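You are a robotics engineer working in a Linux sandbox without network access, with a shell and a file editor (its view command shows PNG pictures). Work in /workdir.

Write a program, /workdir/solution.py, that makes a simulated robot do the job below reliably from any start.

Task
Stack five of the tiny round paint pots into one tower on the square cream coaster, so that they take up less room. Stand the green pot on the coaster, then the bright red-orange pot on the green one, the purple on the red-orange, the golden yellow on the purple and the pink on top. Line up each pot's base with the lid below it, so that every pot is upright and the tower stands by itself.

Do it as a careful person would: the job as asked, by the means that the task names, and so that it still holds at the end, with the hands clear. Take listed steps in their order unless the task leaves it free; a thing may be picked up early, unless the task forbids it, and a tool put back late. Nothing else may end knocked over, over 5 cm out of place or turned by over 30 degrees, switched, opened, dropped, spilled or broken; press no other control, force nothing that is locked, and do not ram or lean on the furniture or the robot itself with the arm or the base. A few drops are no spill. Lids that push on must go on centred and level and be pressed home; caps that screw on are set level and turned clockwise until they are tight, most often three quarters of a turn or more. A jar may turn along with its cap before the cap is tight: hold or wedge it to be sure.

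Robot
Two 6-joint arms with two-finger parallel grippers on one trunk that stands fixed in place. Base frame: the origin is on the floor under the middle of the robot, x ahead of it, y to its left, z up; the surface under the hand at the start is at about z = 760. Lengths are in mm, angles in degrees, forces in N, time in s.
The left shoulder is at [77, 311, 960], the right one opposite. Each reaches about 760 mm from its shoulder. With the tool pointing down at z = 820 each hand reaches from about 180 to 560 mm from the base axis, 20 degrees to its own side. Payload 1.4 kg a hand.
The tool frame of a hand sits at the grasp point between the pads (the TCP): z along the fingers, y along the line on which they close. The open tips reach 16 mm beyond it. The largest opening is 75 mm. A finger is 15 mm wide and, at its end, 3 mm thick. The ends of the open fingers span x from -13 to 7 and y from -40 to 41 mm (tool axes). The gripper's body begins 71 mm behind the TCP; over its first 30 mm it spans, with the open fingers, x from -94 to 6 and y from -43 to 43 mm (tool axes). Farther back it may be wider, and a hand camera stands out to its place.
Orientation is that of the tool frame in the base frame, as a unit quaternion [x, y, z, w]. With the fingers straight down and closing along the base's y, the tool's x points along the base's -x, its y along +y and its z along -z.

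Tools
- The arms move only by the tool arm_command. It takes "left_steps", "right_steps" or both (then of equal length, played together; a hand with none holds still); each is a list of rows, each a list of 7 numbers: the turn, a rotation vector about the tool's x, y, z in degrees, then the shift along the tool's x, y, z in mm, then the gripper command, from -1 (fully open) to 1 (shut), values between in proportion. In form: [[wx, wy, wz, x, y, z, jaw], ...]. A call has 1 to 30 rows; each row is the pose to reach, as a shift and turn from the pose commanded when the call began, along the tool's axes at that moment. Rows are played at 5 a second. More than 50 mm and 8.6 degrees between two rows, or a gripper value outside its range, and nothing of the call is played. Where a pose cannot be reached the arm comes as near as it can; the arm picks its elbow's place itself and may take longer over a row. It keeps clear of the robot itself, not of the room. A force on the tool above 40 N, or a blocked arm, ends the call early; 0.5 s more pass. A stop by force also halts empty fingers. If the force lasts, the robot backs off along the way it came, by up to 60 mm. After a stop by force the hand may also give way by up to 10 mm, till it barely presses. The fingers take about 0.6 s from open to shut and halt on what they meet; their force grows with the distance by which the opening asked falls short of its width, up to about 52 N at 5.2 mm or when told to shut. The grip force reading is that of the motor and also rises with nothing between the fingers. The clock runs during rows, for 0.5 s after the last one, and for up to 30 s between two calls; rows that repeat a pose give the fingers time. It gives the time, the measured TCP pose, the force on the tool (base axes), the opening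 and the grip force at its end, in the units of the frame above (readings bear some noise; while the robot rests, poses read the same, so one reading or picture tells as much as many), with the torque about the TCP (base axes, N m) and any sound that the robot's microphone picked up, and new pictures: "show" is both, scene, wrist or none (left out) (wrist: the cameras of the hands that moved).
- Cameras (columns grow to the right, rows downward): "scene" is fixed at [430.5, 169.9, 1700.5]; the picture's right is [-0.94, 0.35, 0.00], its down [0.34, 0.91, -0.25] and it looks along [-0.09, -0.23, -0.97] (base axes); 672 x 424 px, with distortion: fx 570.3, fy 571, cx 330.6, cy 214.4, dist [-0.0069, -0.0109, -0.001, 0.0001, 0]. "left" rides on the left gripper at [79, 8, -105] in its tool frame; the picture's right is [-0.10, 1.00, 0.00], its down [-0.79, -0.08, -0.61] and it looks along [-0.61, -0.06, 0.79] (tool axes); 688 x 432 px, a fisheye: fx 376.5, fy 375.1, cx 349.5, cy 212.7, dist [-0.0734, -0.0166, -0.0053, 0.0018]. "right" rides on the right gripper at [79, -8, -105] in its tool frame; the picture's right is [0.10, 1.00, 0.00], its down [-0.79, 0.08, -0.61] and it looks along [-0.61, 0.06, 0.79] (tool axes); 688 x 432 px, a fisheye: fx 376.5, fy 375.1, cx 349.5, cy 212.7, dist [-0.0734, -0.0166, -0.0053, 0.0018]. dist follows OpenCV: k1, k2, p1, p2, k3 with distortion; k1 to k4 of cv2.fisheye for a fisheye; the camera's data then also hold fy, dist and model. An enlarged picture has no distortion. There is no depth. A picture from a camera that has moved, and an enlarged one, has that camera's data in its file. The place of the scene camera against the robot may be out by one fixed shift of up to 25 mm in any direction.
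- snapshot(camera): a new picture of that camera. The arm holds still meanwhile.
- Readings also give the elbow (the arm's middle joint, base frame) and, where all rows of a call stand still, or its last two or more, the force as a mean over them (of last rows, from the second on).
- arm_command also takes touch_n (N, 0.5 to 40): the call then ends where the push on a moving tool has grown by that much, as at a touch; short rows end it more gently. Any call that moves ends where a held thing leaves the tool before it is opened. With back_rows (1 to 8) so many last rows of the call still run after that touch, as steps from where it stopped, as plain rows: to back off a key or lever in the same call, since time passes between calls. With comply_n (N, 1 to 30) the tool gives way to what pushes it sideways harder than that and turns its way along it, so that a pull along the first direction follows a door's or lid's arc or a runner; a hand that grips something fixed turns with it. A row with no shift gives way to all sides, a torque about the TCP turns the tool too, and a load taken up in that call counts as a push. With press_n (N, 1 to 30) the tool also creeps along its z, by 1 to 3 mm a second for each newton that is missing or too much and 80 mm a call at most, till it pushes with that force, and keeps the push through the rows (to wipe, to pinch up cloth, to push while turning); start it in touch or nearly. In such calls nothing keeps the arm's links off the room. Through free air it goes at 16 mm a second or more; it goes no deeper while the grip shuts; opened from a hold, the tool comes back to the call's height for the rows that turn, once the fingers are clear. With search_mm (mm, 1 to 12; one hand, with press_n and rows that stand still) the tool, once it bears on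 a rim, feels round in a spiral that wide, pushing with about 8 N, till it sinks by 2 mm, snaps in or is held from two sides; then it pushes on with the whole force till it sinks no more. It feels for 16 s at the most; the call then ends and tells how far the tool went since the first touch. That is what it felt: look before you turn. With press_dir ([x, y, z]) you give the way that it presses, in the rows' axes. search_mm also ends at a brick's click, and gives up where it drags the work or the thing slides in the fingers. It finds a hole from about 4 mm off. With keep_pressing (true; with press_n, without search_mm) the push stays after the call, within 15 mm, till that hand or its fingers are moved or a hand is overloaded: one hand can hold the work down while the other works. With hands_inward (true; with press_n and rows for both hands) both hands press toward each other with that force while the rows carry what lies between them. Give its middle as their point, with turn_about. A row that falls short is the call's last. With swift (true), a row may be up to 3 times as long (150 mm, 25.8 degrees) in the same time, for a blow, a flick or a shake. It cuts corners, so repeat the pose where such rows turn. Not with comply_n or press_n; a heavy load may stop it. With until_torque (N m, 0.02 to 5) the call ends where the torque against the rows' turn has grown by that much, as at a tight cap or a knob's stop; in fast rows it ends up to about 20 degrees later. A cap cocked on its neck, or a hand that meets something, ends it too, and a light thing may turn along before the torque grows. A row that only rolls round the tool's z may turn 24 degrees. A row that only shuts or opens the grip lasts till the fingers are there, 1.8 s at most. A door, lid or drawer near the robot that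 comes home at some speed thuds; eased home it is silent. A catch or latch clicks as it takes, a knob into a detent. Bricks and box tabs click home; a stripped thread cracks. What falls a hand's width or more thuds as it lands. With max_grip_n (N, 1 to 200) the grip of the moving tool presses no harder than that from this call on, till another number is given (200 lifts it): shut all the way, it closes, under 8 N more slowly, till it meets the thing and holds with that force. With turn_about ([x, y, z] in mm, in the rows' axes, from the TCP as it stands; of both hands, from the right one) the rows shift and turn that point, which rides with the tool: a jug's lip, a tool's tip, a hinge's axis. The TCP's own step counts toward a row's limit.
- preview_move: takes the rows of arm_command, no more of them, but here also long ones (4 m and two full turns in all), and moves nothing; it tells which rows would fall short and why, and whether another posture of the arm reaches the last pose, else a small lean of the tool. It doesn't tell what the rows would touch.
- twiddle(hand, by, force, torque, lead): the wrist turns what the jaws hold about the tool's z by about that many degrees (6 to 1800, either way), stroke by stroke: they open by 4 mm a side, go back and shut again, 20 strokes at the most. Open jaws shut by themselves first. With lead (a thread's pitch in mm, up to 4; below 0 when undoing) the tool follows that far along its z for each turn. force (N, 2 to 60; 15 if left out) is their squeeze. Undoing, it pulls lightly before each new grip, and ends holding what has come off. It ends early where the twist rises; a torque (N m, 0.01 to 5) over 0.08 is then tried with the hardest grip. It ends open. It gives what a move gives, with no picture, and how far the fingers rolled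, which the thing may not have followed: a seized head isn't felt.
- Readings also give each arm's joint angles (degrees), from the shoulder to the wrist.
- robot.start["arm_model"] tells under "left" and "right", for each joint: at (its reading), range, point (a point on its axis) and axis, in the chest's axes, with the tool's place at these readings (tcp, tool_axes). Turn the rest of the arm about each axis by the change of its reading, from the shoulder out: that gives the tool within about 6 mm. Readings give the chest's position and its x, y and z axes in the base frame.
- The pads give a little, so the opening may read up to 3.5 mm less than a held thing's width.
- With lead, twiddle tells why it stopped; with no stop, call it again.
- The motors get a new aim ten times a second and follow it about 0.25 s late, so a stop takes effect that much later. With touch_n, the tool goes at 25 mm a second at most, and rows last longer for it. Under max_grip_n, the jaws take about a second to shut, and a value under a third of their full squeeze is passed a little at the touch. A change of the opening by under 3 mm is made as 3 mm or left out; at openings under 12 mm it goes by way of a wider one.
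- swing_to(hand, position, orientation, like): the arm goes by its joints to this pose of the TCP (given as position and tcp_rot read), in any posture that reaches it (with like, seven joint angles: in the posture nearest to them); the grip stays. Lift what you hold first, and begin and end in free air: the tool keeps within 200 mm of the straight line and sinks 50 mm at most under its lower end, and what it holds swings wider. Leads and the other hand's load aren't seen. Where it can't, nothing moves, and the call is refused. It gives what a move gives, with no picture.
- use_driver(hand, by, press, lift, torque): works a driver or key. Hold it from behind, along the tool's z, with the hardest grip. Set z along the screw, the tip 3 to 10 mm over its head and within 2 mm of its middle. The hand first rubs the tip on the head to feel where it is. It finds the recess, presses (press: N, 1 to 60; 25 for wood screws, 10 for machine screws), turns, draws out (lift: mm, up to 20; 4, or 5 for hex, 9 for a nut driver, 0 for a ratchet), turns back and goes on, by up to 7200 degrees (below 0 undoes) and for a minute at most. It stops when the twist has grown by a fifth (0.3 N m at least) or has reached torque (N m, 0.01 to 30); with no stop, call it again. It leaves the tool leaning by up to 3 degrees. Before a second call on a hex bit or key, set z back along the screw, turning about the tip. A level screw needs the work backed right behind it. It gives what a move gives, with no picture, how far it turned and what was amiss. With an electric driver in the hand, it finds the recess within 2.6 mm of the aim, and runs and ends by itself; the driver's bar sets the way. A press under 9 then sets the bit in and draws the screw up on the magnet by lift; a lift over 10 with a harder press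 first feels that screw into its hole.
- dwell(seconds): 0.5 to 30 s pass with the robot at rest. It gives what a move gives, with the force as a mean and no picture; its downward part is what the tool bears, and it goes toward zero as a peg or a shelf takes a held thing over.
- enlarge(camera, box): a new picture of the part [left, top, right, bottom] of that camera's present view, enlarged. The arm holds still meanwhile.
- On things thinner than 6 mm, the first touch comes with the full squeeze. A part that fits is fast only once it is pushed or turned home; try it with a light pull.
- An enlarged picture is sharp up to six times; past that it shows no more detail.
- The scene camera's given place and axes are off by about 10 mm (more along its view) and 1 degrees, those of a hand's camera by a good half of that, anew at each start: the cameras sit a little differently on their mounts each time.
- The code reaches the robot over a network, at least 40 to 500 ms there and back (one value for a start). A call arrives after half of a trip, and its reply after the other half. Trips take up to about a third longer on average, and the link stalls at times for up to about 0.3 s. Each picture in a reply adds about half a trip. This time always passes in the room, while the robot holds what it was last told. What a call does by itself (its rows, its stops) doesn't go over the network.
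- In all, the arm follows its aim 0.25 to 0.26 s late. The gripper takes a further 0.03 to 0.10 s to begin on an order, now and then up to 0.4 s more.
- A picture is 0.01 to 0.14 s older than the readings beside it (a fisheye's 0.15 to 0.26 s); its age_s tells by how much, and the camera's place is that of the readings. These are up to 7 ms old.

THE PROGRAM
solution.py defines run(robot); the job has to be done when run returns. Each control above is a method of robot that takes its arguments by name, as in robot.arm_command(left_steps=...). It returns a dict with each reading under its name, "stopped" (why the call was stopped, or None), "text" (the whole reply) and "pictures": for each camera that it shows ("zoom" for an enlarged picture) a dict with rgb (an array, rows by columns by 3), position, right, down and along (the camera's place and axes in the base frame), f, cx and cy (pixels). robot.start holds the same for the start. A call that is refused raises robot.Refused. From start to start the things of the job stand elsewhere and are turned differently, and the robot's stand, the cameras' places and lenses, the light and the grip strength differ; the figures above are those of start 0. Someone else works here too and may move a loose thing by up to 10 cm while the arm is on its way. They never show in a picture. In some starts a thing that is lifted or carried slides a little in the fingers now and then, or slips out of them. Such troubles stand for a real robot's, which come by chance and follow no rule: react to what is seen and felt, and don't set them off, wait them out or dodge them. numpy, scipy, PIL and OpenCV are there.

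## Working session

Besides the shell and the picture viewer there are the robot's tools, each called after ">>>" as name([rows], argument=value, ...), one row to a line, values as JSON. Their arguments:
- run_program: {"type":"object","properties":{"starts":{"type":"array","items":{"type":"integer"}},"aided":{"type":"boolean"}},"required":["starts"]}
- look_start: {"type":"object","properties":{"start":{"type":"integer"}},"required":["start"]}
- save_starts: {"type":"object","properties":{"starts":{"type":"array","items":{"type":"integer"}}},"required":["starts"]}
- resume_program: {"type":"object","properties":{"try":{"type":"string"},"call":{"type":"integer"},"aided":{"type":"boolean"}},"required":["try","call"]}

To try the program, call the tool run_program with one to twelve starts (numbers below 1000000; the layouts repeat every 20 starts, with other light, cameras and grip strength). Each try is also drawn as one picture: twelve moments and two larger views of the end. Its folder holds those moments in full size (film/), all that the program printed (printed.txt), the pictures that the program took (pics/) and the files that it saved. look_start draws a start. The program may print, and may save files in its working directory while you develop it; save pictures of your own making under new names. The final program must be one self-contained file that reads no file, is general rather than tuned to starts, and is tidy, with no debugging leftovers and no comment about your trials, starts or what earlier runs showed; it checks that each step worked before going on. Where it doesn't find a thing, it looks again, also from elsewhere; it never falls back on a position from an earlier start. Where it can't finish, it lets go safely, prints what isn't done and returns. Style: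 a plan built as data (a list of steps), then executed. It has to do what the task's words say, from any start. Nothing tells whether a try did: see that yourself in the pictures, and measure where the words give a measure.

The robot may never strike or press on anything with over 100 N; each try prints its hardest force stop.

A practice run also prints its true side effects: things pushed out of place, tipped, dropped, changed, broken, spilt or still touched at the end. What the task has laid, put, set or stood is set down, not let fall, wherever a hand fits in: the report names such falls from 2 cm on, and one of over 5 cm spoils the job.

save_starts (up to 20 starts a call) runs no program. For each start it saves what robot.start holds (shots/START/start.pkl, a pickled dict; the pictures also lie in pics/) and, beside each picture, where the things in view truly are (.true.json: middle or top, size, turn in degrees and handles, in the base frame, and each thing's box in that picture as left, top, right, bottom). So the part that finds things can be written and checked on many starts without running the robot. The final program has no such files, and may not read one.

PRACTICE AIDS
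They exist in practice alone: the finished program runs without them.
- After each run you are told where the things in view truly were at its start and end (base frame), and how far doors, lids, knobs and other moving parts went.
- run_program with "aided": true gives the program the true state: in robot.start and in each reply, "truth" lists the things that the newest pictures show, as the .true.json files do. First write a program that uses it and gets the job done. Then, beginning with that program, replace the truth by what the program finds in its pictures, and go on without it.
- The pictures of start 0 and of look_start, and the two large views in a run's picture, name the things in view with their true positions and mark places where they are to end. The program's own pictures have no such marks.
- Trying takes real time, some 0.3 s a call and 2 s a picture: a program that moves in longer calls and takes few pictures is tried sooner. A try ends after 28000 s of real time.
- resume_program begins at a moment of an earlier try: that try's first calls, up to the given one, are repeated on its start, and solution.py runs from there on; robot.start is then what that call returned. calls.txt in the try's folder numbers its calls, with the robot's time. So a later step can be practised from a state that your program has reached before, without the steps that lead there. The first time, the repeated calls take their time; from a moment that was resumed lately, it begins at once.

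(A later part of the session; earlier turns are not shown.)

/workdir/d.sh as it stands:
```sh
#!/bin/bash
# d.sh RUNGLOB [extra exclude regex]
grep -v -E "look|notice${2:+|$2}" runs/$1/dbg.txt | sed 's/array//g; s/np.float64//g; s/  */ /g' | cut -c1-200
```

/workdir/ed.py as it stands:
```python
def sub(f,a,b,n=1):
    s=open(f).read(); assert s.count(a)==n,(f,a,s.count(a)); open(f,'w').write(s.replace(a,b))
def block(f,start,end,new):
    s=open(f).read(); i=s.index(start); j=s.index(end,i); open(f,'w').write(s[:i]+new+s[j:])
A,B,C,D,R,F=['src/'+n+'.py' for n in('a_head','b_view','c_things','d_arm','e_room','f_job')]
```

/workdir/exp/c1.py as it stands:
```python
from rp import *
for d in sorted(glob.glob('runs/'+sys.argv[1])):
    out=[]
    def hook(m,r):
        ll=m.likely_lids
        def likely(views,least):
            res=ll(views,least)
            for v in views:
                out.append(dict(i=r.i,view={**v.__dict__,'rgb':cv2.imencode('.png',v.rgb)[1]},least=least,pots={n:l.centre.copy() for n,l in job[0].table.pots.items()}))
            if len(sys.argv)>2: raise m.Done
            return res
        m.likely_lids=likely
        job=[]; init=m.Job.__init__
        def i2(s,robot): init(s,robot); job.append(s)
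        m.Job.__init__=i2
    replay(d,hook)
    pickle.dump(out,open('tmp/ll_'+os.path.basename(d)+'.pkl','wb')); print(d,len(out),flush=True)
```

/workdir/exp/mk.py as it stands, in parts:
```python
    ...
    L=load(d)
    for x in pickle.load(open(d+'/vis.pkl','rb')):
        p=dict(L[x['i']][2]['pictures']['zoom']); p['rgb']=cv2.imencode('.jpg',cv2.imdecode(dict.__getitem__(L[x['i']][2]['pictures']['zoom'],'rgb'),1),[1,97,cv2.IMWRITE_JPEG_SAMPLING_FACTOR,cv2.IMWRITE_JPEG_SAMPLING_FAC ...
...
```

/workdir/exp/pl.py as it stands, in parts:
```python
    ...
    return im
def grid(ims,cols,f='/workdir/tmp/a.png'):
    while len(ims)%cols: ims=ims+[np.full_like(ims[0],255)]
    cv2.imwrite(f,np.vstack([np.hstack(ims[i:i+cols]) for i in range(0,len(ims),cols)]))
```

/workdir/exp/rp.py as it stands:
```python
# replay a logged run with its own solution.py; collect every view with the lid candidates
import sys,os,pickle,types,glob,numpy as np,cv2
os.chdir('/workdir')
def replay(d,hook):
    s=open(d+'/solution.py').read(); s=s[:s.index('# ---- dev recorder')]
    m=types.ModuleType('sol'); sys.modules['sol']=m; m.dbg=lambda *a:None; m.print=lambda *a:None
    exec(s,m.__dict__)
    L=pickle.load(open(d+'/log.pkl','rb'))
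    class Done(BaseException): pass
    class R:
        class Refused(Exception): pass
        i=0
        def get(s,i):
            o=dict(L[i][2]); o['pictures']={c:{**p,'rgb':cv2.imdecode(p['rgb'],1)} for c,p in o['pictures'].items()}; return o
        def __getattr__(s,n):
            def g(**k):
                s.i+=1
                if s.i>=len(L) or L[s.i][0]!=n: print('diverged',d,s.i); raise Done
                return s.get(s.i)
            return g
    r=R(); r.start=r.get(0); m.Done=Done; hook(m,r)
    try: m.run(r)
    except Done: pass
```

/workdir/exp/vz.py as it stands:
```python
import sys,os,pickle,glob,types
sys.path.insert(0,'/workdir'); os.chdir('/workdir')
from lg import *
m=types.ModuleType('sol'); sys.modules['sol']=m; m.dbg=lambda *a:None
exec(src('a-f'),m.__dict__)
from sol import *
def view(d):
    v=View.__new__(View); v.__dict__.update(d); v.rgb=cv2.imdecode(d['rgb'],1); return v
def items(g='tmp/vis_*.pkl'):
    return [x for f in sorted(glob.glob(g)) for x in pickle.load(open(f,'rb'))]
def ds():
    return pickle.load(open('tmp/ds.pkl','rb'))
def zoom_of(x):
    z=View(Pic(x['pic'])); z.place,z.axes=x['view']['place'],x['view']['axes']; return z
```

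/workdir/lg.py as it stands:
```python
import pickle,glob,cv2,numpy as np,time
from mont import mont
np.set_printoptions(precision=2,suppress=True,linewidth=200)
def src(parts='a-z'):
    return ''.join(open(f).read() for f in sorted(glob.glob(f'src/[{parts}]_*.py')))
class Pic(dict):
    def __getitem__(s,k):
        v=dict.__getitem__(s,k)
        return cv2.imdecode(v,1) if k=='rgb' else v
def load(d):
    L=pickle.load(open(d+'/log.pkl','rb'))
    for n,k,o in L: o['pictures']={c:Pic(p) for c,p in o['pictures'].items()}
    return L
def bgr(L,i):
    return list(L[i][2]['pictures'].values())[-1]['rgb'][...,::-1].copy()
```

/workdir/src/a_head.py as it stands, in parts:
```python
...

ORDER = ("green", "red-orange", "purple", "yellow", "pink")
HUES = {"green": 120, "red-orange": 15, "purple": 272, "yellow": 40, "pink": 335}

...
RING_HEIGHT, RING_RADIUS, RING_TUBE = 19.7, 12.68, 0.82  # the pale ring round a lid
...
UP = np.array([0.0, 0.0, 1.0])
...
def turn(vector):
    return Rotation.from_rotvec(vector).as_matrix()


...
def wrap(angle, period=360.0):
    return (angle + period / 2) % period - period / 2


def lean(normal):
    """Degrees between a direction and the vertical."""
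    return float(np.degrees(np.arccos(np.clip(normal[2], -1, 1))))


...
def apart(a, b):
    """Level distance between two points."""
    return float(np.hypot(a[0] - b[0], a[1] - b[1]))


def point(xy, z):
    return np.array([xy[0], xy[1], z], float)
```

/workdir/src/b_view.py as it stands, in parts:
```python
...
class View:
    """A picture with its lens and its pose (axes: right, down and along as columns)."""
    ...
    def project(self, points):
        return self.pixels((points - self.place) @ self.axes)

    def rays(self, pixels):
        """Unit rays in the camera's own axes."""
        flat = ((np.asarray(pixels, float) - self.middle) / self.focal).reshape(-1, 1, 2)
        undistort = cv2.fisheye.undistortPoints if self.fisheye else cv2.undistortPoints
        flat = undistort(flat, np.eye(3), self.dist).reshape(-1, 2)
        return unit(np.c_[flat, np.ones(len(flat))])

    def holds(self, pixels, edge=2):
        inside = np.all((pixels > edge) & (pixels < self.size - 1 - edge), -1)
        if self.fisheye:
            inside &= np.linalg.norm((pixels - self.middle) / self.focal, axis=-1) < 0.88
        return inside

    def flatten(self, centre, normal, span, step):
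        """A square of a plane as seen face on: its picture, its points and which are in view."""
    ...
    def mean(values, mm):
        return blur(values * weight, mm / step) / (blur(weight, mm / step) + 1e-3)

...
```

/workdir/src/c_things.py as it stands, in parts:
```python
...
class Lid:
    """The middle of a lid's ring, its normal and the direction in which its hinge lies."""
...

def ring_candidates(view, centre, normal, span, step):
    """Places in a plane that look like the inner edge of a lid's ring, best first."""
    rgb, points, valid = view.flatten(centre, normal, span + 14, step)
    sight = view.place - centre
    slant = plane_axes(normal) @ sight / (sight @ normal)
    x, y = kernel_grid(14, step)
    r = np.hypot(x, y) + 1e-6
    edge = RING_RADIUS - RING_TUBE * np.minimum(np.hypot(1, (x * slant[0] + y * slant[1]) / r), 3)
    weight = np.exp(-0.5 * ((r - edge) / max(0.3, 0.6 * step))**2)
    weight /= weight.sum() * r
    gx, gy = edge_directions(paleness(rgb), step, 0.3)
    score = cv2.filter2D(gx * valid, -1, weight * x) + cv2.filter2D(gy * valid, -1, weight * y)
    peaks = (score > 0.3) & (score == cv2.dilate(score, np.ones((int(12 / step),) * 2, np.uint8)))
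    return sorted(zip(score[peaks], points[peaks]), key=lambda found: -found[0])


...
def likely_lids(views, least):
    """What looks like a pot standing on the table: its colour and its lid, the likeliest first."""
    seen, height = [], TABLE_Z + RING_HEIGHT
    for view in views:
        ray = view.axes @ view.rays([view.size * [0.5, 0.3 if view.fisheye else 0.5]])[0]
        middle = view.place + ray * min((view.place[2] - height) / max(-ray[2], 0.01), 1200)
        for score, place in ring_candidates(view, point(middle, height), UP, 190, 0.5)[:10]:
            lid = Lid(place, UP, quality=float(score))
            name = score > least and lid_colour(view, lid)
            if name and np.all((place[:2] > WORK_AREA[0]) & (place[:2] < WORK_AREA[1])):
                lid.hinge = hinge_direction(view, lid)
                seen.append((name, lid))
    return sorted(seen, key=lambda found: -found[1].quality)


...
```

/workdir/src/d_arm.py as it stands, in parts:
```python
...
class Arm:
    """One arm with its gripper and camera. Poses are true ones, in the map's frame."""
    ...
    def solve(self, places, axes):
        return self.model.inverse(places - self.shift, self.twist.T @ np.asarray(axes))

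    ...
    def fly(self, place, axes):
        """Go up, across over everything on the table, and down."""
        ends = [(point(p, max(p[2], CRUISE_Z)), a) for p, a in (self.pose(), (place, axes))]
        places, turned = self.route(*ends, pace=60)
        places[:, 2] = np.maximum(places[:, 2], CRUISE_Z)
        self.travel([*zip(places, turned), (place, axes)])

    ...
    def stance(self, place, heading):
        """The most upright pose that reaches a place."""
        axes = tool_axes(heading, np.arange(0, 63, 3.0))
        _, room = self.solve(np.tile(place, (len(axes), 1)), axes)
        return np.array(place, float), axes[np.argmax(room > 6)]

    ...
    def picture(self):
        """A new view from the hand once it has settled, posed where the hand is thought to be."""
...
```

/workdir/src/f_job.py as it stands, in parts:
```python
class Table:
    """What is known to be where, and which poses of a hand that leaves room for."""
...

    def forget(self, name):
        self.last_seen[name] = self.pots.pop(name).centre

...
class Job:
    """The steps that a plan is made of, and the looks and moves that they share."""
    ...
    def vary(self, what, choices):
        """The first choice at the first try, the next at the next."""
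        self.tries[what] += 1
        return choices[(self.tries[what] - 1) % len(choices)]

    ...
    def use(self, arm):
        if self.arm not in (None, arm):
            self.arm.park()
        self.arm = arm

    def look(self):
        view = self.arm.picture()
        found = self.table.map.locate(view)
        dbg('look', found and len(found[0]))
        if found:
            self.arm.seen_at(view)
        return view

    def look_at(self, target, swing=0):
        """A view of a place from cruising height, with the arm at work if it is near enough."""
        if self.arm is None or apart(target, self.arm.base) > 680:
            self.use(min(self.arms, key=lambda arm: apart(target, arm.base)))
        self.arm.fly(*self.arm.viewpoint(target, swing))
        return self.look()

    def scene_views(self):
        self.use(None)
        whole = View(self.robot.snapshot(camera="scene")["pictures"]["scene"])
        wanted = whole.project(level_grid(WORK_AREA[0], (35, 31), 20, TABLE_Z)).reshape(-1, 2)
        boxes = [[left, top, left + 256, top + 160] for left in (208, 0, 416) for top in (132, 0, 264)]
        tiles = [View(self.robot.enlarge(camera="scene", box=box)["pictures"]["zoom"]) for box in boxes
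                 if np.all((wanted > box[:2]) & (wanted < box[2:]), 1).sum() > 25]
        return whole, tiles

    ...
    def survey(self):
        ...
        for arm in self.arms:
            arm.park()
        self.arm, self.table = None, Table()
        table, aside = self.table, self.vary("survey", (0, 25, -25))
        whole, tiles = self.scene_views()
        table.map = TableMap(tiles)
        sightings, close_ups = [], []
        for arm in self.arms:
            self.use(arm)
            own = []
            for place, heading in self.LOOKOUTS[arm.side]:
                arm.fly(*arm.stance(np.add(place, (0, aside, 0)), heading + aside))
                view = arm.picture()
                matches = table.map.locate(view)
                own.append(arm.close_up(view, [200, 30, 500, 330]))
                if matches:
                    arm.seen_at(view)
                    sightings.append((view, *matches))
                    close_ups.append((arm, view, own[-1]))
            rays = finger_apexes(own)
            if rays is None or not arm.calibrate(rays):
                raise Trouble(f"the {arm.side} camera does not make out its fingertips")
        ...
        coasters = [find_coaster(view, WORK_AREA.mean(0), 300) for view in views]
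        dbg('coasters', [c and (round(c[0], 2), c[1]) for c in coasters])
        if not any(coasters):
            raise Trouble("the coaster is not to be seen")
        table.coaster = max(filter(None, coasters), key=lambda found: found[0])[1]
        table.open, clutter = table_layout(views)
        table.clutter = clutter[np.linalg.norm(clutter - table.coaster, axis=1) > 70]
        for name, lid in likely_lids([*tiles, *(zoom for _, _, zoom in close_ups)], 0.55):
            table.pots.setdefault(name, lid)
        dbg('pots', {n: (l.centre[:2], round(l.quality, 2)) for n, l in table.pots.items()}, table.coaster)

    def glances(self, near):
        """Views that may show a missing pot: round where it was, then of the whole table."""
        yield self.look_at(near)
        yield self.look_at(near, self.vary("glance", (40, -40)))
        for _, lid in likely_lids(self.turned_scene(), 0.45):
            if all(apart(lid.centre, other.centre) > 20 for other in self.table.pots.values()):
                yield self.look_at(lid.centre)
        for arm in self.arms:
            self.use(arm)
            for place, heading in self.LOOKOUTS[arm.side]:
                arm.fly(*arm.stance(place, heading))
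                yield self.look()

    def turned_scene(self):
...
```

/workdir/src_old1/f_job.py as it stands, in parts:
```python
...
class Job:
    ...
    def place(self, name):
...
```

```bash
cd /workdir && cat > exp/c2.py <<'E'
from vz import *
D=pickle.load(open('tmp/ll_024_start103.pkl','rb'))
P={'purple':(511.3,137.9),'pink':(561.9,-65.7),'green':(426,151),'yellow':(399,66.4)}
def hs(view,lid):
    rgb, points, _ = view.flatten(lid.centre, lid.normal, 14, 0.5)
    radius = np.linalg.norm(points - lid.centre, axis=-1)
    white = np.median(rgb[np.abs(radius - RING_RADIUS) < 0.5], 0) + 1
    hsv = cv2.cvtColor(np.float32(rgb / white), cv2.COLOR_RGB2HSV)[radius < 11.3]
    paint = hsv[hsv[:, 1] >= np.percentile(hsv[:, 1], 85)]
    return round(np.degrees(np.angle(np.exp(1j * np.radians(paint[:, 0])).mean()))%360),round(float(paint[:,1].mean()),2),white
ims=[]
for x in D:
    v=view(x['view'])
    for n in('purple','pink'):
        p=point(P[n],779.7)
        if not v.holds(v.project(p),10) : continue
        c=ring_candidates(v,p,UP,8,0.5)[:1]
        ray = v.axes @ v.rays([v.size * [0.5, 0.3 if v.fisheye else 0.5]])[0]
        middle = v.place + ray * min((v.place[2] - 779.7) / max(-ray[2], 0.01), 1200)
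        print(x['i'],'fish' if v.fisheye else 'zoom',n,'off',np.abs(middle-p)[:2].max().round(),'dist',np.linalg.norm(v.place-p).round(),c and (round(float(c[0][0]),2),hs(v,Lid(c[0][1],UP))))
        im=cv2.resize(v.flatten(p,UP,20,0.5)[0],(120,120))[...,::-1].copy(); cv2.putText(im,f"{x['i']} {n}",(2,12),0,0.4,(255,255,255)); ims.append(im)
while len(ims)%10: ims.append(ims[0]*0)
cv2.imwrite('tmp/a.png',np.vstack([np.hstack(ims[i:i+10]) for i in range(0,len(ims),10)]))
E
cd exp && python3 c2.py
```

```text
41 zoom purple off 112.0 dist 825.0 []
41 zoom pink off 92.0 dist 818.0 (0.78, (328, 0.47, array([192., 164., 146.])))
41 zoom purple off 115.0 dist 373.0 []
41 zoom pink off 166.0 dist 447.0 (0.63, (320, 0.38, array([214., 176., 161.])))
41 zoom pink off 135.0 dist 392.0 (0.71, (318, 0.38, array([228., 186., 170.])))
41 zoom pink off 94.0 dist 373.0 (0.74, (325, 0.44, array([200. , 165.5, 151. ])))
41 zoom purple off 174.0 dist 452.0 []
41 zoom pink off 158.0 dist 414.0 (0.65, (305, 0.31, array([251. , 209.5, 188. ])))
41 zoom purple off 159.0 dist 390.0 (0.45, (266, 0.54, array([196.5, 176. , 167. ])))
41 zoom pink off 126.0 dist 386.0 (0.7, (314, 0.33, array([247., 205., 188.])))
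41 zoom purple off 178.0 dist 414.0 []
41 zoom pink off 73.0 dist 336.0 (0.33, (216, 0.23, array([241., 205., 189.])))
41 zoom pink off 73.0 dist 291.0 (0.73, (326, 0.4, array([224. , 187.5, 172. ])))
140 fish pink off 9.0 dist 300.0 (0.58, (291, 0.29, array([251. , 202.5, 186. ])))
143 fish purple off 216.0 dist 356.0 (0.72, (266, 0.54, array([231. , 203.5, 196. ])))
143 fish pink off 12.0 dist 323.0 (0.47, (289, 0.27, array([246. , 193.5, 180. ])))
155 zoom purple off 112.0 dist 825.0 []
155 zoom pink off 92.0 dist 818.0 (0.78, (329, 0.47, array([192., 164., 147.])))
158 fish purple off 143.0 dist 378.0 (0.32, (265, 0.38, array([232., 214., 207.])))
158 fish pink off 194.0 dist 441.0 []
161 fish purple off 175.0 dist 349.0 (0.36, (263, 0.33, array([222., 203., 197.])))
161 fish pink off 173.0 dist 394.0 []
164 fish purple off 133.0 dist 299.0 (0.37, (43, 0.18, array([182., 157., 113.])))
164 fish pink off 129.0 dist 374.0 (0.48, (298, 0.28, array([233., 181., 168.])))
168 fish purple off 227.0 dist 461.0 []
168 fish pink off 190.0 dist 412.0 []
171 fish purple off 171.0 dist 397.0 (0.3, (255, 0.54, array([44., 37., 30.])))
171 fish pink off 169.0 dist 392.0 (0.44, (292, 0.3, array([253., 198., 185.])))
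174 fish purple off 209.0 dist 417.0 []
174 fish pink off 106.0 dist 340.0 []
177 fish purple off 240.0 dist 344.0 (0.77, (267, 0.53, array([223.5, 192. , 194. ])))
177 fish pink off 37.0 dist 295.0 (0.51, (301, 0.29, array([254., 208., 192.])))
187 fish purple off 204.0 dist 392.0 (0.68, (263, 0.58, array([225. , 190.5, 183. ])))
187 fish pink off 4.0 dist 300.0 []
190 fish purple off 204.0 dist 310.0 (0.79, (266, 0.54, array([221., 194., 188.])))
190 fish pink off 3.0 dist 304.0 (0.53, (294, 0.3, array([248. , 198. , 182.5])))
```

View /workdir/tmp/a.png

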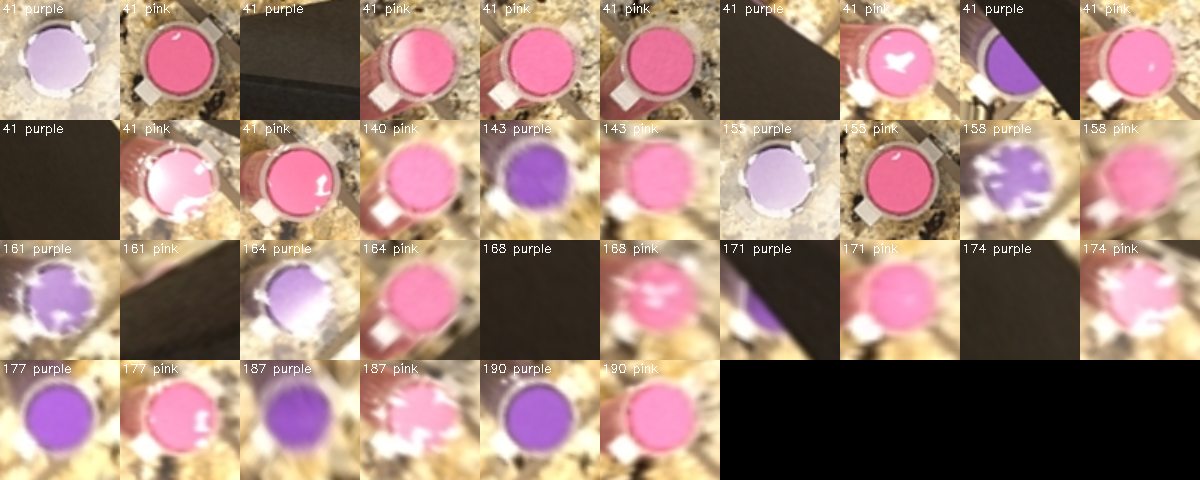

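```bash
cd /workdir/exp && (python3 c1.py '019_*' 1; python3 c1.py '018_*' 1; python3 c1.py '023_*' 1) > ../tmp/c1a.log 2>&1 &
cd /workdir/exp && mv ../tmp/ll_024_start103.pkl ../tmp/full_103.pkl; (python3 c1.py '020_*' 1; python3 c1.py '024_*' 1) > ../tmp/c1b.log 2>&1; wait; cat ../tmp/c1a.log ../tmp/c1b.log | wc -l; grep -v "^runs" ../tmp/c1a.log ../tmp/c1b.log | head
```

```text
Still running in the background as job /tmp/bash_jobs.1000/5daf777c1d53 (pid 7177).
```

```bash
cd /workdir && cat /tmp/bash_jobs.1000/5daf777c1d53/stdout; cat > exp/c3.py <<'E'
from vz import *
PAT={'green':(396,99),'red-orange':(587,-64),'purple':(481,85),'yellow':(368,14),'pink':(530,-120)}
out=[]
def patch(v,lid):
    rgb,pts,_=v.flatten(lid.centre,lid.normal,30,0.5); return rgb
for f in sorted(glob.glob('tmp/ll_*.pkl')):
    d=f[7:-4]; D=pickle.load(open(f,'rb')); V=[view(x['view']) for x in D]
    C=[]
    for k,v in enumerate(V):
        for s,p in ring_candidates(v,point((480,0),779.7),UP,200,0.5)[:8]:
            if s>0.45: C.append((k,s,p))
    P=np.array([c[2][:2] for c in C]); best=None
    for p in P:
        for q in PAT.values():
            sh=p-q
            if np.abs(sh).max()<75:
                n=sum(np.sum(np.linalg.norm(P-sh-r,axis=1)<9) for r in PAT.values())
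                if best is None or n>best[0]: best=(n,sh)
    for k,s,p in C:
        nm=[n for n,r in PAT.items() if np.linalg.norm(p[:2]-best[1]-r)<9]
        out.append(dict(run=d,kind='scene' if V[k].place[2]>1300 else 'far',name=nm[0] if nm else None,score=s,rgb=patch(V[k],Lid(p,UP)),mean=np.median(V[k].rgb.reshape(-1,3),0)))
    L=load('runs/'+d)
    for x in pickle.load(open('runs/'+d+'/vis.pkl','rb')):
        if x['kind']=='measure' and x['result'] and x['name']:
            z=View(L[x['i']][2]['pictures']['zoom']); z.place,z.axes=x['view']['place'],x['view']['axes']
            out.append(dict(run=d,kind='near',name=x['name'],score=x['result']['quality'],rgb=patch(z,Lid(x['result']['centre'],UP)),mean=np.median(z.rgb.reshape(-1,3),0)))
D=pickle.load(open('tmp/full_103.pkl','rb'))
for x in D:
    v=view(x['view'])
    if v.fisheye:
        for n,p in {'purple':(511.3,137.9),'pink':(561.9,-65.7),'yellow':(399,66.4)}.items():
            c=v.holds(v.project(point(p,779.7)),10) and ring_candidates(v,point(p,779.7),UP,5,0.5)[:1]
            if c and c[0][0]>0.42: out.append(dict(run='103',kind='fish',name=n,score=c[0][0],rgb=patch(v,Lid(c[0][1],UP)),mean=np.median(v.rgb.reshape(-1,3),0)))
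pickle.dump(out,open('tmp/col.pkl','wb')); print(len(out))
E
cd exp && time python3 c3.py
```

```text
40
1490
real	1m32.313s
user	1m31.032s
sys	0m3.247s
```

```bash
cd /workdir && cat > exp/c4.py <<'E'
from vz import *
O=pickle.load(open('tmp/col.pkl','rb'))
t=np.arange(-30,30.25,0.5); R=np.hypot(*np.meshgrid(t,t))
def hs(o,power,rad=11.3):
    rgb=o['rgb']; white=(np.median(rgb[np.abs(R-RING_RADIUS)<0.5],0)+1)**power
    hsv=cv2.cvtColor(np.float32(rgb/white),cv2.COLOR_RGB2HSV)[R<rad]
    p=hsv[hsv[:,1]>=np.percentile(hsv[:,1],85)]
    return np.degrees(np.angle(np.exp(1j*np.radians(p[:,0])).mean())),p[:,1].mean()
for power,rad in ((1,11.3),(0.5,10),(0,10)):
    print('power',power,rad)
    for n in ORDER:
        for kinds in (('scene',),('far','fish'),('near',)):
            a=np.array([hs(o,power,rad) for o in O if o['name']==n and o['kind'] in kinds and o['score']>0.5])
            ok=a[:,1]>0.3; h=np.sort(HUES[n]+wrap(a[ok,0]-HUES[n]))
            print(f'  {n:10} {kinds[0]:5} n={len(a):3} washed={np.sum(~ok):2} hue',h[[0,1,2]].round(),np.median(h).round(),h[[-3,-2,-1]].round(),'sat',np.percentile(a[:,1],[0,5,50]).round(2))
a=[(o['run'],round(float(o['score']),2),np.round(hs(o,0,10),2),np.round(hs(o,1),2)) for o in O if o['name'] is None]
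print(len(a)); 
for x in sorted(a,key=lambda x:-x[1])[:12]: print(x)
E
cd exp && python3 c4.py
```

```text
power 1 11.3
  green      scene n= 31 washed= 1 hue [130. 131. 131.] 133.0 [136. 136. 136.] sat [0.29 0.32 0.45]
  green      far   n= 93 washed= 1 hue [128. 128. 128.] 132.0 [137. 137. 138.] sat [0.24 0.37 0.51]
  green      near  n= 64 washed= 0 hue [115. 115. 117.] 130.0 [132. 132. 134.] sat [0.45 0.5  0.62]
  red-orange scene n= 64 washed= 0 hue [ 8.  9. 10.] 16.0 [18. 19. 19.] sat [0.38 0.53 0.67]
  red-orange far   n=195 washed= 0 hue [10. 12. 13.] 16.0 [20. 21. 24.] sat [0.38 0.48 0.63]
  red-orange near  n= 58 washed= 0 hue [10. 11. 12.] 16.0 [19. 19. 19.] sat [0.44 0.55 0.81]
  purple     scene n= 18 washed= 0 hue [256. 259. 259.] 263.0 [264. 264. 265.] sat [0.31 0.35 0.49]
  purple     far   n= 83 washed= 0 hue [259. 260. 262.] 265.0 [267. 267. 267.] sat [0.35 0.44 0.56]
  purple     near  n= 63 washed= 0 hue [260. 261. 262.] 266.0 [269. 270. 271.] sat [0.31 0.53 0.58]
  yellow     scene n= 38 washed= 3 hue [35. 36. 36.] 40.0 [44. 46. 47.] sat [0.25 0.29 0.48]
  yellow     far   n=200 washed= 1 hue [34. 34. 34.] 38.0 [49. 50. 52.] sat [0.26 0.35 0.53]
  yellow     near  n= 45 washed= 0 hue [34. 34. 34.] 36.0 [39. 39. 39.] sat [0.46 0.48 0.63]
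  pink       scene n= 58 washed= 0 hue [315. 318. 319.] 326.0 [330. 330. 330.] sat [0.32 0.37 0.43]
  pink       far   n=189 washed= 3 hue [278. 293. 294.] 323.0 [334. 335. 336.] sat [0.29 0.32 0.43]
  pink       near  n= 46 washed= 0 hue [324. 326. 328.] 336.0 [339. 339. 340.] sat [0.37 0.4  0.51]
power 0.5 10
  green      scene n= 31 washed= 2 hue [120. 123. 125.] 127.0 [131. 131. 132.] sat [0.27 0.3  0.44]
  green      far   n= 93 washed= 1 hue [121. 121. 122.] 126.0 [131. 131. 131.] sat [0.23 0.36 0.5 ]
  green      near  n= 64 washed= 0 hue [111. 112. 113.] 126.0 [129. 130. 130.] sat [0.45 0.5  0.62]
  red-orange scene n= 64 washed= 0 hue [10. 11. 11.] 15.0 [18. 18. 18.] sat [0.47 0.55 0.71]
  red-orange far   n=195 washed= 0 hue [12. 13. 13.] 16.0 [21. 21. 23.] sat [0.38 0.54 0.69]
  red-orange near  n= 58 washed= 0 hue [12. 12. 12.] 15.0 [18. 18. 18.] sat [0.44 0.58 0.84]
  purple     scene n= 18 washed= 1 hue [264. 264. 264.] 268.0 [270. 270. 271.] sat [0.29 0.33 0.47]
  purple     far   n= 83 washed= 0 hue [261. 266. 267.] 270.0 [273. 273. 273.] sat [0.34 0.42 0.55]
  purple     near  n= 63 washed= 2 hue [266. 266. 268.] 271.0 [275. 276. 277.] sat [0.27 0.52 0.56]
  yellow     scene n= 38 washed= 1 hue [33. 35. 35.] 39.0 [45. 46. 47.] sat [0.27 0.35 0.52]
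  yellow     far   n=200 washed= 0 hue [32. 33. 34.] 37.0 [50. 51. 57.] sat [0.32 0.39 0.57]
  yellow     near  n= 45 washed= 0 hue [31. 32. 32.] 34.0 [37. 38. 38.] sat [0.5  0.51 0.68]
  pink       scene n= 58 washed= 0 hue [321. 324. 325.] 332.0 [335. 336. 336.] sat [0.37 0.4  0.47]
  pink       far   n=189 washed= 1 hue [311. 316. 317.] 332.0 [340. 340. 341.] sat [0.29 0.37 0.48]
  pink       near  n= 46 washed= 0 hue [326. 334. 335.] 341.0 [344. 346. 346.] sat [0.39 0.43 0.55]
power 0 10
  green      scene n= 31 washed= 0 hue [105. 108. 109.] 119.0 [127. 127. 127.] sat [0.31 0.33 0.44]
  green      far   n= 93 washed= 1 hue [108. 112. 112.] 120.0 [127. 127. 128.] sat [0.24 0.38 0.49]
  green      near  n= 64 washed= 0 hue [107. 108. 108.] 122.0 [127. 127. 127.] sat [0.46 0.53 0.62]
  red-orange scene n= 64 washed= 0 hue [10. 11. 12.] 14.0 [16. 16. 17.] sat [0.54 0.6  0.75]
  red-orange far   n=195 washed= 0 hue [12. 12. 12.] 15.0 [20. 20. 20.] sat [0.48 0.61 0.74]
  red-orange near  n= 58 washed= 0 hue [12. 12. 12.] 14.0 [17. 17. 17.] sat [0.51 0.62 0.86]
  purple     scene n= 18 washed= 1 hue [267. 268. 269.] 275.0 [278. 279. 279.] sat [0.27 0.31 0.45]
  purple     far   n= 83 washed= 0 hue [263. 268. 268.] 276.0 [281. 282. 283.] sat [0.34 0.4  0.53]
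  purple     near  n= 63 washed= 2 hue [266. 270. 271.] 276.0 [285. 285. 286.] sat [0.24 0.49 0.55]
  yellow     scene n= 38 washed= 0 hue [31. 33. 33.] 37.0 [42. 44. 55.] sat [0.34 0.44 0.58]
  yellow     far   n=200 washed= 0 hue [31. 32. 32.] 35.0 [46. 49. 56.] sat [0.36 0.46 0.62]
  yellow     near  n= 45 washed= 0 hue [29. 29. 30.] 32.0 [35. 35. 35.] sat [0.56 0.57 0.72]
  pink       scene n= 58 washed= 0 hue [333. 334. 335.] 339.0 [344. 344. 345.] sat [0.42 0.45 0.51]
  pink       far   n=189 washed= 0 hue [323. 324. 327.] 340.0 [346. 347. 347.] sat [0.32 0.43 0.52]
  pink       near  n= 46 washed= 0 hue [332. 339. 340.] 346.0 [350. 350. 351.] sat [0.44 0.46 0.59]
176
('024_start116', 0.67, array([16.8 ,  0.75], dtype=float32), array([18.86,  0.62], dtype=float32))
('024_start116', 0.66, array([15.77,  0.74], dtype=float32), array([15.55,  0.63], dtype=float32))
('019_start48', 0.6, array([14.6 ,  0.82], dtype=float32), array([16.38,  0.69], dtype=float32))
('018_start23', 0.57, array([27.81,  0.83], dtype=float32), array([34.  ,  0.71], dtype=float32))
('024_start131', 0.57, array([14.77,  0.85], dtype=float32), array([21.27,  0.61], dtype=float32))
('019_start48', 0.56, array([15.17,  0.85], dtype=float32), array([20.29,  0.66], dtype=float32))
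('019_start48', 0.56, array([15.77,  0.84], dtype=float32), array([18.55,  0.73], dtype=float32))
('020_start56', 0.56, array([15.73,  0.84], dtype=float32), array([16.76,  0.66], dtype=float32))
('024_start106', 0.56, array([16.06,  0.86], dtype=float32), array([17.91,  0.71], dtype=float32))
('019_start44', 0.55, array([16.06,  0.82], dtype=float32), array([16.44,  0.66], dtype=float32))
('023_start62', 0.55, array([15.78,  0.85], dtype=float32), array([18.26,  0.67], dtype=float32))
('023_start68', 0.55, array([15.56,  0.83], dtype=float32), array([20.8 ,  0.61], dtype=float32))
```

```bash
cd /workdir && python3 - <<'E'
from ed import *
sub(A,'HUES = {"green": 120, "red-orange": 15, "purple": 272, "yellow": 40, "pink": 335}','HUES = {"green": (85, 165), "red-orange": (-2, 26), "purple": (235, 295), "yellow": (26, 70), "pink": (295, 358)}')
block(C,"    white = np.median(rgb[np.abs(radius","\n\n\ndef ring_candidates","""    tint = np.sqrt(np.median(rgb[np.abs(radius - RING_RADIUS) < 0.5], 0) + 1)  # half the light's, half the paint's
    hsv = cv2.cvtColor(np.float32(rgb / tint), cv2.COLOR_RGB2HSV)[radius < 10]
    paint = hsv[hsv[:, 1] >= np.percentile(hsv[:, 1], 85)]
    hue = np.degrees(np.angle(np.exp(1j * np.radians(paint[:, 0])).mean()))
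    names = [name for name, (low, high) in HUES.items() if (hue - low) % 360 < high - low]
    return names[0] if names and paint[:, 1].mean() > 0.3 else None""")
sub(C,"""point(middle, height), UP, 190, 0.5)[:10]:""","""point(middle, height), UP, 280 if view.fisheye else 190, 0.5)[:10]:""")
sub(F,"""            table.pots.setdefault(name, lid)
""","""            if table.is_new(lid):
                table.pots.setdefault(name, lid)
""")
sub(F,"""            if all(apart(lid.centre, other.centre) > 20 for other in self.table.pots.values()):
                yield self.look_at(lid.centre)
        for arm in self.arms:
            self.use(arm)
            for place, heading in self.LOOKOUTS[arm.side]:
                arm.fly(*arm.stance(place, heading))
                yield self.look()
""","""            if self.table.is_new(lid):
                yield self.look_at(lid.centre)
        aside = self.vary("tour", (40, -40, 80, -80, 0))
        for arm in self.arms:
            for _ in self.tour(arm, aside):
                yield self.look()
""")
sub(F,"""            self.use(arm)
            own = []
            for place, heading in self.LOOKOUTS[arm.side]:
                arm.fly(*arm.stance(np.add(place, (0, aside, 0)), heading + aside))
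                view = arm.picture()
""","""            own = []
            for _ in self.tour(arm, aside):
                view = arm.picture()
""")
sub(F,"""    def scene_views(self):
""","""    def tour(self, arm, aside):
        \"\"\"Take an arm to each of its lookouts in turn.\"\"\"
        self.use(arm)
        for place, heading in self.LOOKOUTS[arm.side]:
            arm.fly(*arm.stance(np.add(place, (0, aside, 0)), heading + aside / 2))
            yield

    def scene_views(self):
""")
sub(F,"""    def forget(self, name):
""","""    def is_new(self, lid):
        return all(apart(lid.centre, other.centre) > 20 for other in self.pots.values())

    def forget(self, name):
""")
E
grep -n "wrap(" src/*.py
cat > exp/c5.py <<'E'
from vz import *
from collections import Counter
D=pickle.load(open('tmp/full_103.pkl','rb'))
for x in D:
    v=view(x['view'])
    if v.fisheye: t=time.time(); print(x['i'],[(n,l.centre[:2].round(),round(l.quality,2)) for n,l in likely_lids([v],0.42)],round(time.time()-t,1))
st,aim,jaw=pickle.load(open('tmp/resume.pkl','rb'))
class R: start=st
for s in('left','right'):
    a=Arm(R,s)
    for aside in (0,25,-25,40,-40,80,-80):
        o=[]
        for p,h in Job.LOOKOUTS[s]:
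            q,A=a.stance(np.add(p,(0,aside,0)),h+aside/2); o.append((round(lean(-A[:,2])),round(a.solve(q,A)[1][0])))
        print(s,aside,o)
E
cd exp && python3 c5.py | sed 's/array//g'
```

```text
src/a_head.py:56:def wrap(angle, period=360.0):
140 [('pink', ([562., -66.]), 0.58), ('red-orange', ([ 655., -128.]), 0.55), ('red-orange', ([ 724., -268.]), 0.49), ('yellow', ([ 619., -122.]), 0.48), ('red-orange', ([557.,  51.]), 0.46), ('yellow', ([ 532., -166.]), 0.46), ('yellow', ([749.,  37.]), 0.45), ('red-orange', ([ 744., -269.]), 0.45), ('red-orange', ([ 672., -108.]), 0.45), ('yellow', ([ 353., -219.]), 0.44)] 0.4
143 [('purple', ([511., 137.]), 0.7), ('red-orange', ([543.,  58.]), 0.61), ('red-orange', ([575.,  76.]), 0.59), ('red-orange', ([ 740., -277.]), 0.54), ('yellow', ([510., -82.]), 0.46), ('yellow', ([476.,  55.]), 0.46), ('yellow', ([ 604., -130.]), 0.46), ('pink', ([562., -67.]), 0.46), ('yellow', ([531.,  -4.]), 0.45), ('yellow', ([ 504., -183.]), 0.44)] 0.3
158 [('yellow', ([399.,  66.]), 0.65), ('yellow', ([ 614., -122.]), 0.49), ('yellow', ([ 598., -131.]), 0.46), ('yellow', ([514., -71.]), 0.46), ('yellow', ([506., 292.]), 0.46), ('yellow', ([393., -98.]), 0.45), ('yellow', ([346.,  -3.]), 0.45), ('yellow', ([470., -51.]), 0.44), ('red-orange', ([ 652., -126.]), 0.43), ('yellow', ([535., 287.]), 0.43)] 0.3
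161 [('yellow', ([399.,  66.]), 0.59), ('red-orange', ([563.,  54.]), 0.59), ('yellow', ([ 523., -172.]), 0.53), ('red-orange', ([540.,  53.]), 0.5), ('yellow', ([ 560., -151.]), 0.47), ('yellow', ([ 515., -178.]), 0.47), ('yellow', ([ 582., -139.]), 0.47), ('yellow', ([ 309., -305.]), 0.46), ('yellow', ([ 380., -245.]), 0.46), ('red-orange', ([ 502., -188.]), 0.45)] 0.3
164 [('yellow', ([399.,  66.]), 0.8), ('red-orange', ([556.,  46.]), 0.7), ('yellow', ([ 528., -167.]), 0.52), ('yellow', ([ 520., -173.]), 0.48), ('yellow', ([ 566., -148.]), 0.47), ('yellow', ([519., -68.]), 0.46), ('red-orange', ([ 655., -128.]), 0.45), ('yellow', ([ 385., -244.]), 0.45), ('yellow', ([521.,  10.]), 0.45), ('yellow', ([ 239., -285.]), 0.44)] 0.3
168 [('red-orange', ([565.,  74.]), 0.71), ('red-orange', ([542.,  58.]), 0.61), ('yellow', ([ 504., -276.]), 0.47), ('yellow', ([516.,  -1.]), 0.43)] 0.3
171 [('yellow', ([ 656., -127.]), 0.54), ('red-orange', ([540.,  55.]), 0.5), ('yellow', ([559., -41.]), 0.48), ('yellow', ([514., -79.]), 0.48), ('yellow', ([398.,  66.]), 0.46), ('yellow', ([ 343., -232.]), 0.44), ('yellow', ([448., -37.]), 0.42)] 0.3
174 [('red-orange', ([556.,  78.]), 0.74), ('yellow', ([398.,  65.]), 0.61), ('red-orange', ([538.,  59.]), 0.59), ('yellow', ([625., 215.]), 0.46), ('red-orange', ([ 658., -136.]), 0.45), ('yellow', ([522.,  -3.]), 0.44), ('yellow', ([541.,  -7.]), 0.43)] 0.3
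177 [('purple', ([511., 137.]), 0.76), ('red-orange', ([554.,  70.]), 0.67), ('yellow', ([ 470., -284.]), 0.52), ('red-orange', ([538.,  57.]), 0.51), ('pink', ([562., -66.]), 0.49), ('yellow', ([ 514., -174.]), 0.47), ('yellow', ([ 769., -105.]), 0.47), ('yellow', ([728., -47.]), 0.46)] 0.3
187 [('red-orange', ([558.,  85.]), 0.72), ('yellow', ([399.,  65.]), 0.7), ('purple', ([511., 137.]), 0.65), ('red-orange', ([540.,  62.]), 0.56), ('red-orange', ([ 747., -275.]), 0.48), ('red-orange', ([ 657., -135.]), 0.46), ('yellow', ([ 657., -122.]), 0.42), ('yellow', ([543., 144.]), 0.42)] 0.3
190 [('purple', ([511., 137.]), 0.78), ('red-orange', ([540.,  55.]), 0.54), ('yellow', ([ 467., -278.]), 0.54), ('pink', ([562., -66.]), 0.53), ('yellow', ([ 492., -189.]), 0.53), ('yellow', ([ 511., -179.]), 0.53), ('yellow', ([ 502., -184.]), 0.46), ('yellow', ([ 613., -125.]), 0.46), ('red-orange', ([ 655., -129.]), 0.44)] 0.3
left 0 [(0, 13), (3, 10), (3, 8)]
left 25 [(0, 15), (0, 9), (3, 11)]
left -25 [(0, 10), (6, 11), (6, 10)]
left 40 [(0, 16), (0, 11), (0, 8)]
left -40 [(0, 8), (6, 8), (6, 7)]
left 80 [(0, 18), (0, 16), (0, 12)]
left -80 [(3, 7), (12, 11), (12, 9)]
right 0 [(0, 15), (0, 11), (0, 7), (12, 10)]
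right 25 [(0, 14), (0, 7), (3, 10), (12, 6)]
right -25 [(0, 17), (0, 14), (0, 9), (9, 7)]
right 40 [(0, 12), (3, 9), (3, 8), (15, 12)]
right -40 [(0, 18), (0, 16), (0, 11), (9, 9)]
right 80 [(0, 8), (9, 12), (6, 6), (21, 19)]
right -80 [(0, 19), (0, 19), (0, 14), (3, 6)]
```

```bash
cd /workdir && python3 - <<'E'
from ed import *
sub(A,'''def wrap(angle, period=360.0):
    return (angle + period / 2) % period - period / 2


''','')
sub(C,"""        for score, place in ring_candidates(view, point(middle, height), UP, 280 if view.fisheye else 190, 0.5)[:10]:
""","""        span, most = (280, 20) if view.fisheye else (190, 10)
        for score, place in ring_candidates(view, point(middle, height), UP, span, 0.5)[:most]:
""")
E
cat > exp/c6.py <<'E'
from vz import *
PAT={'green':(396,99),'red-orange':(587,-64),'purple':(481,85),'yellow':(368,14),'pink':(530,-120)}
for f in sorted(glob.glob('tmp/ll_*.pkl')):
    D=pickle.load(open(f,'rb')); T=Table()
    for n,l in likely_lids([view(x['view']) for x in D],0.55):
        if T.is_new(l): T.pots.setdefault(n,l)
    sh={n:l.centre[:2]-PAT[n] for n,l in T.pots.items()}; m=np.median(list(sh.values()),0)
    bad=[n for n in sh if np.linalg.norm(sh[n]-m)>10]; miss=[n for n in ORDER if n not in sh]
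    if bad or miss: print(f,'wrong',bad,'missing',miss)
print('done')
E
cd exp && time python3 c6.py
```

```text
tmp/ll_018_start24.pkl wrong [] missing ['green', 'purple']
tmp/ll_019_start43.pkl wrong [] missing ['purple']
tmp/ll_019_start44.pkl wrong [] missing ['green', 'purple']
tmp/ll_024_start103.pkl wrong [] missing ['purple']
tmp/ll_024_start104.pkl wrong [] missing ['green']
tmp/ll_024_start108.pkl wrong [] missing ['green', 'purple']
tmp/ll_024_start111.pkl wrong [] missing ['green']
tmp/ll_024_start116.pkl wrong ['red-orange'] missing ['purple', 'pink']
tmp/ll_024_start124.pkl wrong [] missing ['green', 'purple']
tmp/ll_024_start131.pkl wrong [] missing ['purple']
done
real	1m18.935s
user	1m14.066s
sys	0m6.638s
```

```bash
cd /workdir && ./d.sh 024_start116 "setting|held|lower|below|descend" | grep -E "pots|STEP (find|approach)|measure (green|red|purple|yellow|pink)|TROUBLE" | head -40; cat > exp/c7.py <<'E'
from vz import *
D=pickle.load(open('tmp/ll_024_start116.pkl','rb'))
ims=[]
for x in D:
    v=view(x['view']); im=v.rgb[...,::-1].copy()
    for n,l in likely_lids([v],0.5):
        p=v.project(l.centre).astype(int); cv2.circle(im,tuple(map(int,p)),30,(255,0,0),2); cv2.putText(im,f'{n} {l.quality:.2f}',tuple(map(int,p+[-30,-34])),0,0.8,(255,0,0),2)
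    ims.append(cv2.resize(im,(400,300),interpolation=cv2.INTER_AREA))
while len(ims)%4: ims.append(ims[0]*0)
cv2.imwrite('tmp/a.png',np.vstack([np.hstack(ims[i:i+4]) for i in range(0,len(ims),4)]))
E
cd exp; python3 c7.py
```

```text
[41] pots {'red-orange': (([631.01, -93.65]), 0.68), 'green': (([451.46, 62.7 ]), 0.6), 'yellow': (([423.37, -17.42]), 0.58)} [522. -42. 768.]
[41] STEP find ['green']
[41] STEP approach ['green']
[46] measure green None
[46] TROUBLE the green pot is not where it was 
[46] STEP find ['green']
[50] measure green (([456. , 67.96, 768.06]), ([ 5.58, 5.81, -11.64]), 0.82, 'green')
[50] STEP approach ['green']
[55] measure green (([455.95, 60.71, 772.8 ]), ([-0.05, -7.25, 4.74]), 0.91, 'green')
[100] STEP find ['red-orange']
[100] STEP approach ['red-orange']
[105] measure red-orange (([ 644.77, -103.35, 779.27]), ([ 0.63, -0.04, -0.43]), 0.84, 'red-orange')
[156] STEP find ['purple']
[163] measure purple (([539.34, 45.17, 780.62]), ([-0.72, 0.44, 0.92]), 0.73, 'purple')
[163] STEP approach ['purple']
[170] measure purple (([540.42, 45.73, 779.89]), ([ 1.08, 0.57, -0.73]), 0.89, 'purple')
[205] STEP find ['yellow']
[205] STEP approach ['yellow']
[213] measure yellow (([426.91, -23.75, 779.51]), ([ 0.29, -0.31, -0.19]), 0.85, 'yellow')
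[252] STEP find ['pink']
[280] measure pink (([ 588.25, -159.01, 779.73]), ([ 28.26, -23.9 , 0.03]), 0.69, 'pink')
[280] STEP approach ['pink']
[287] measure pink (([ 587.5 , -159.13, 779.42]), ([-0.75, -0.11, -0.32]), 0.78, 'pink')
```

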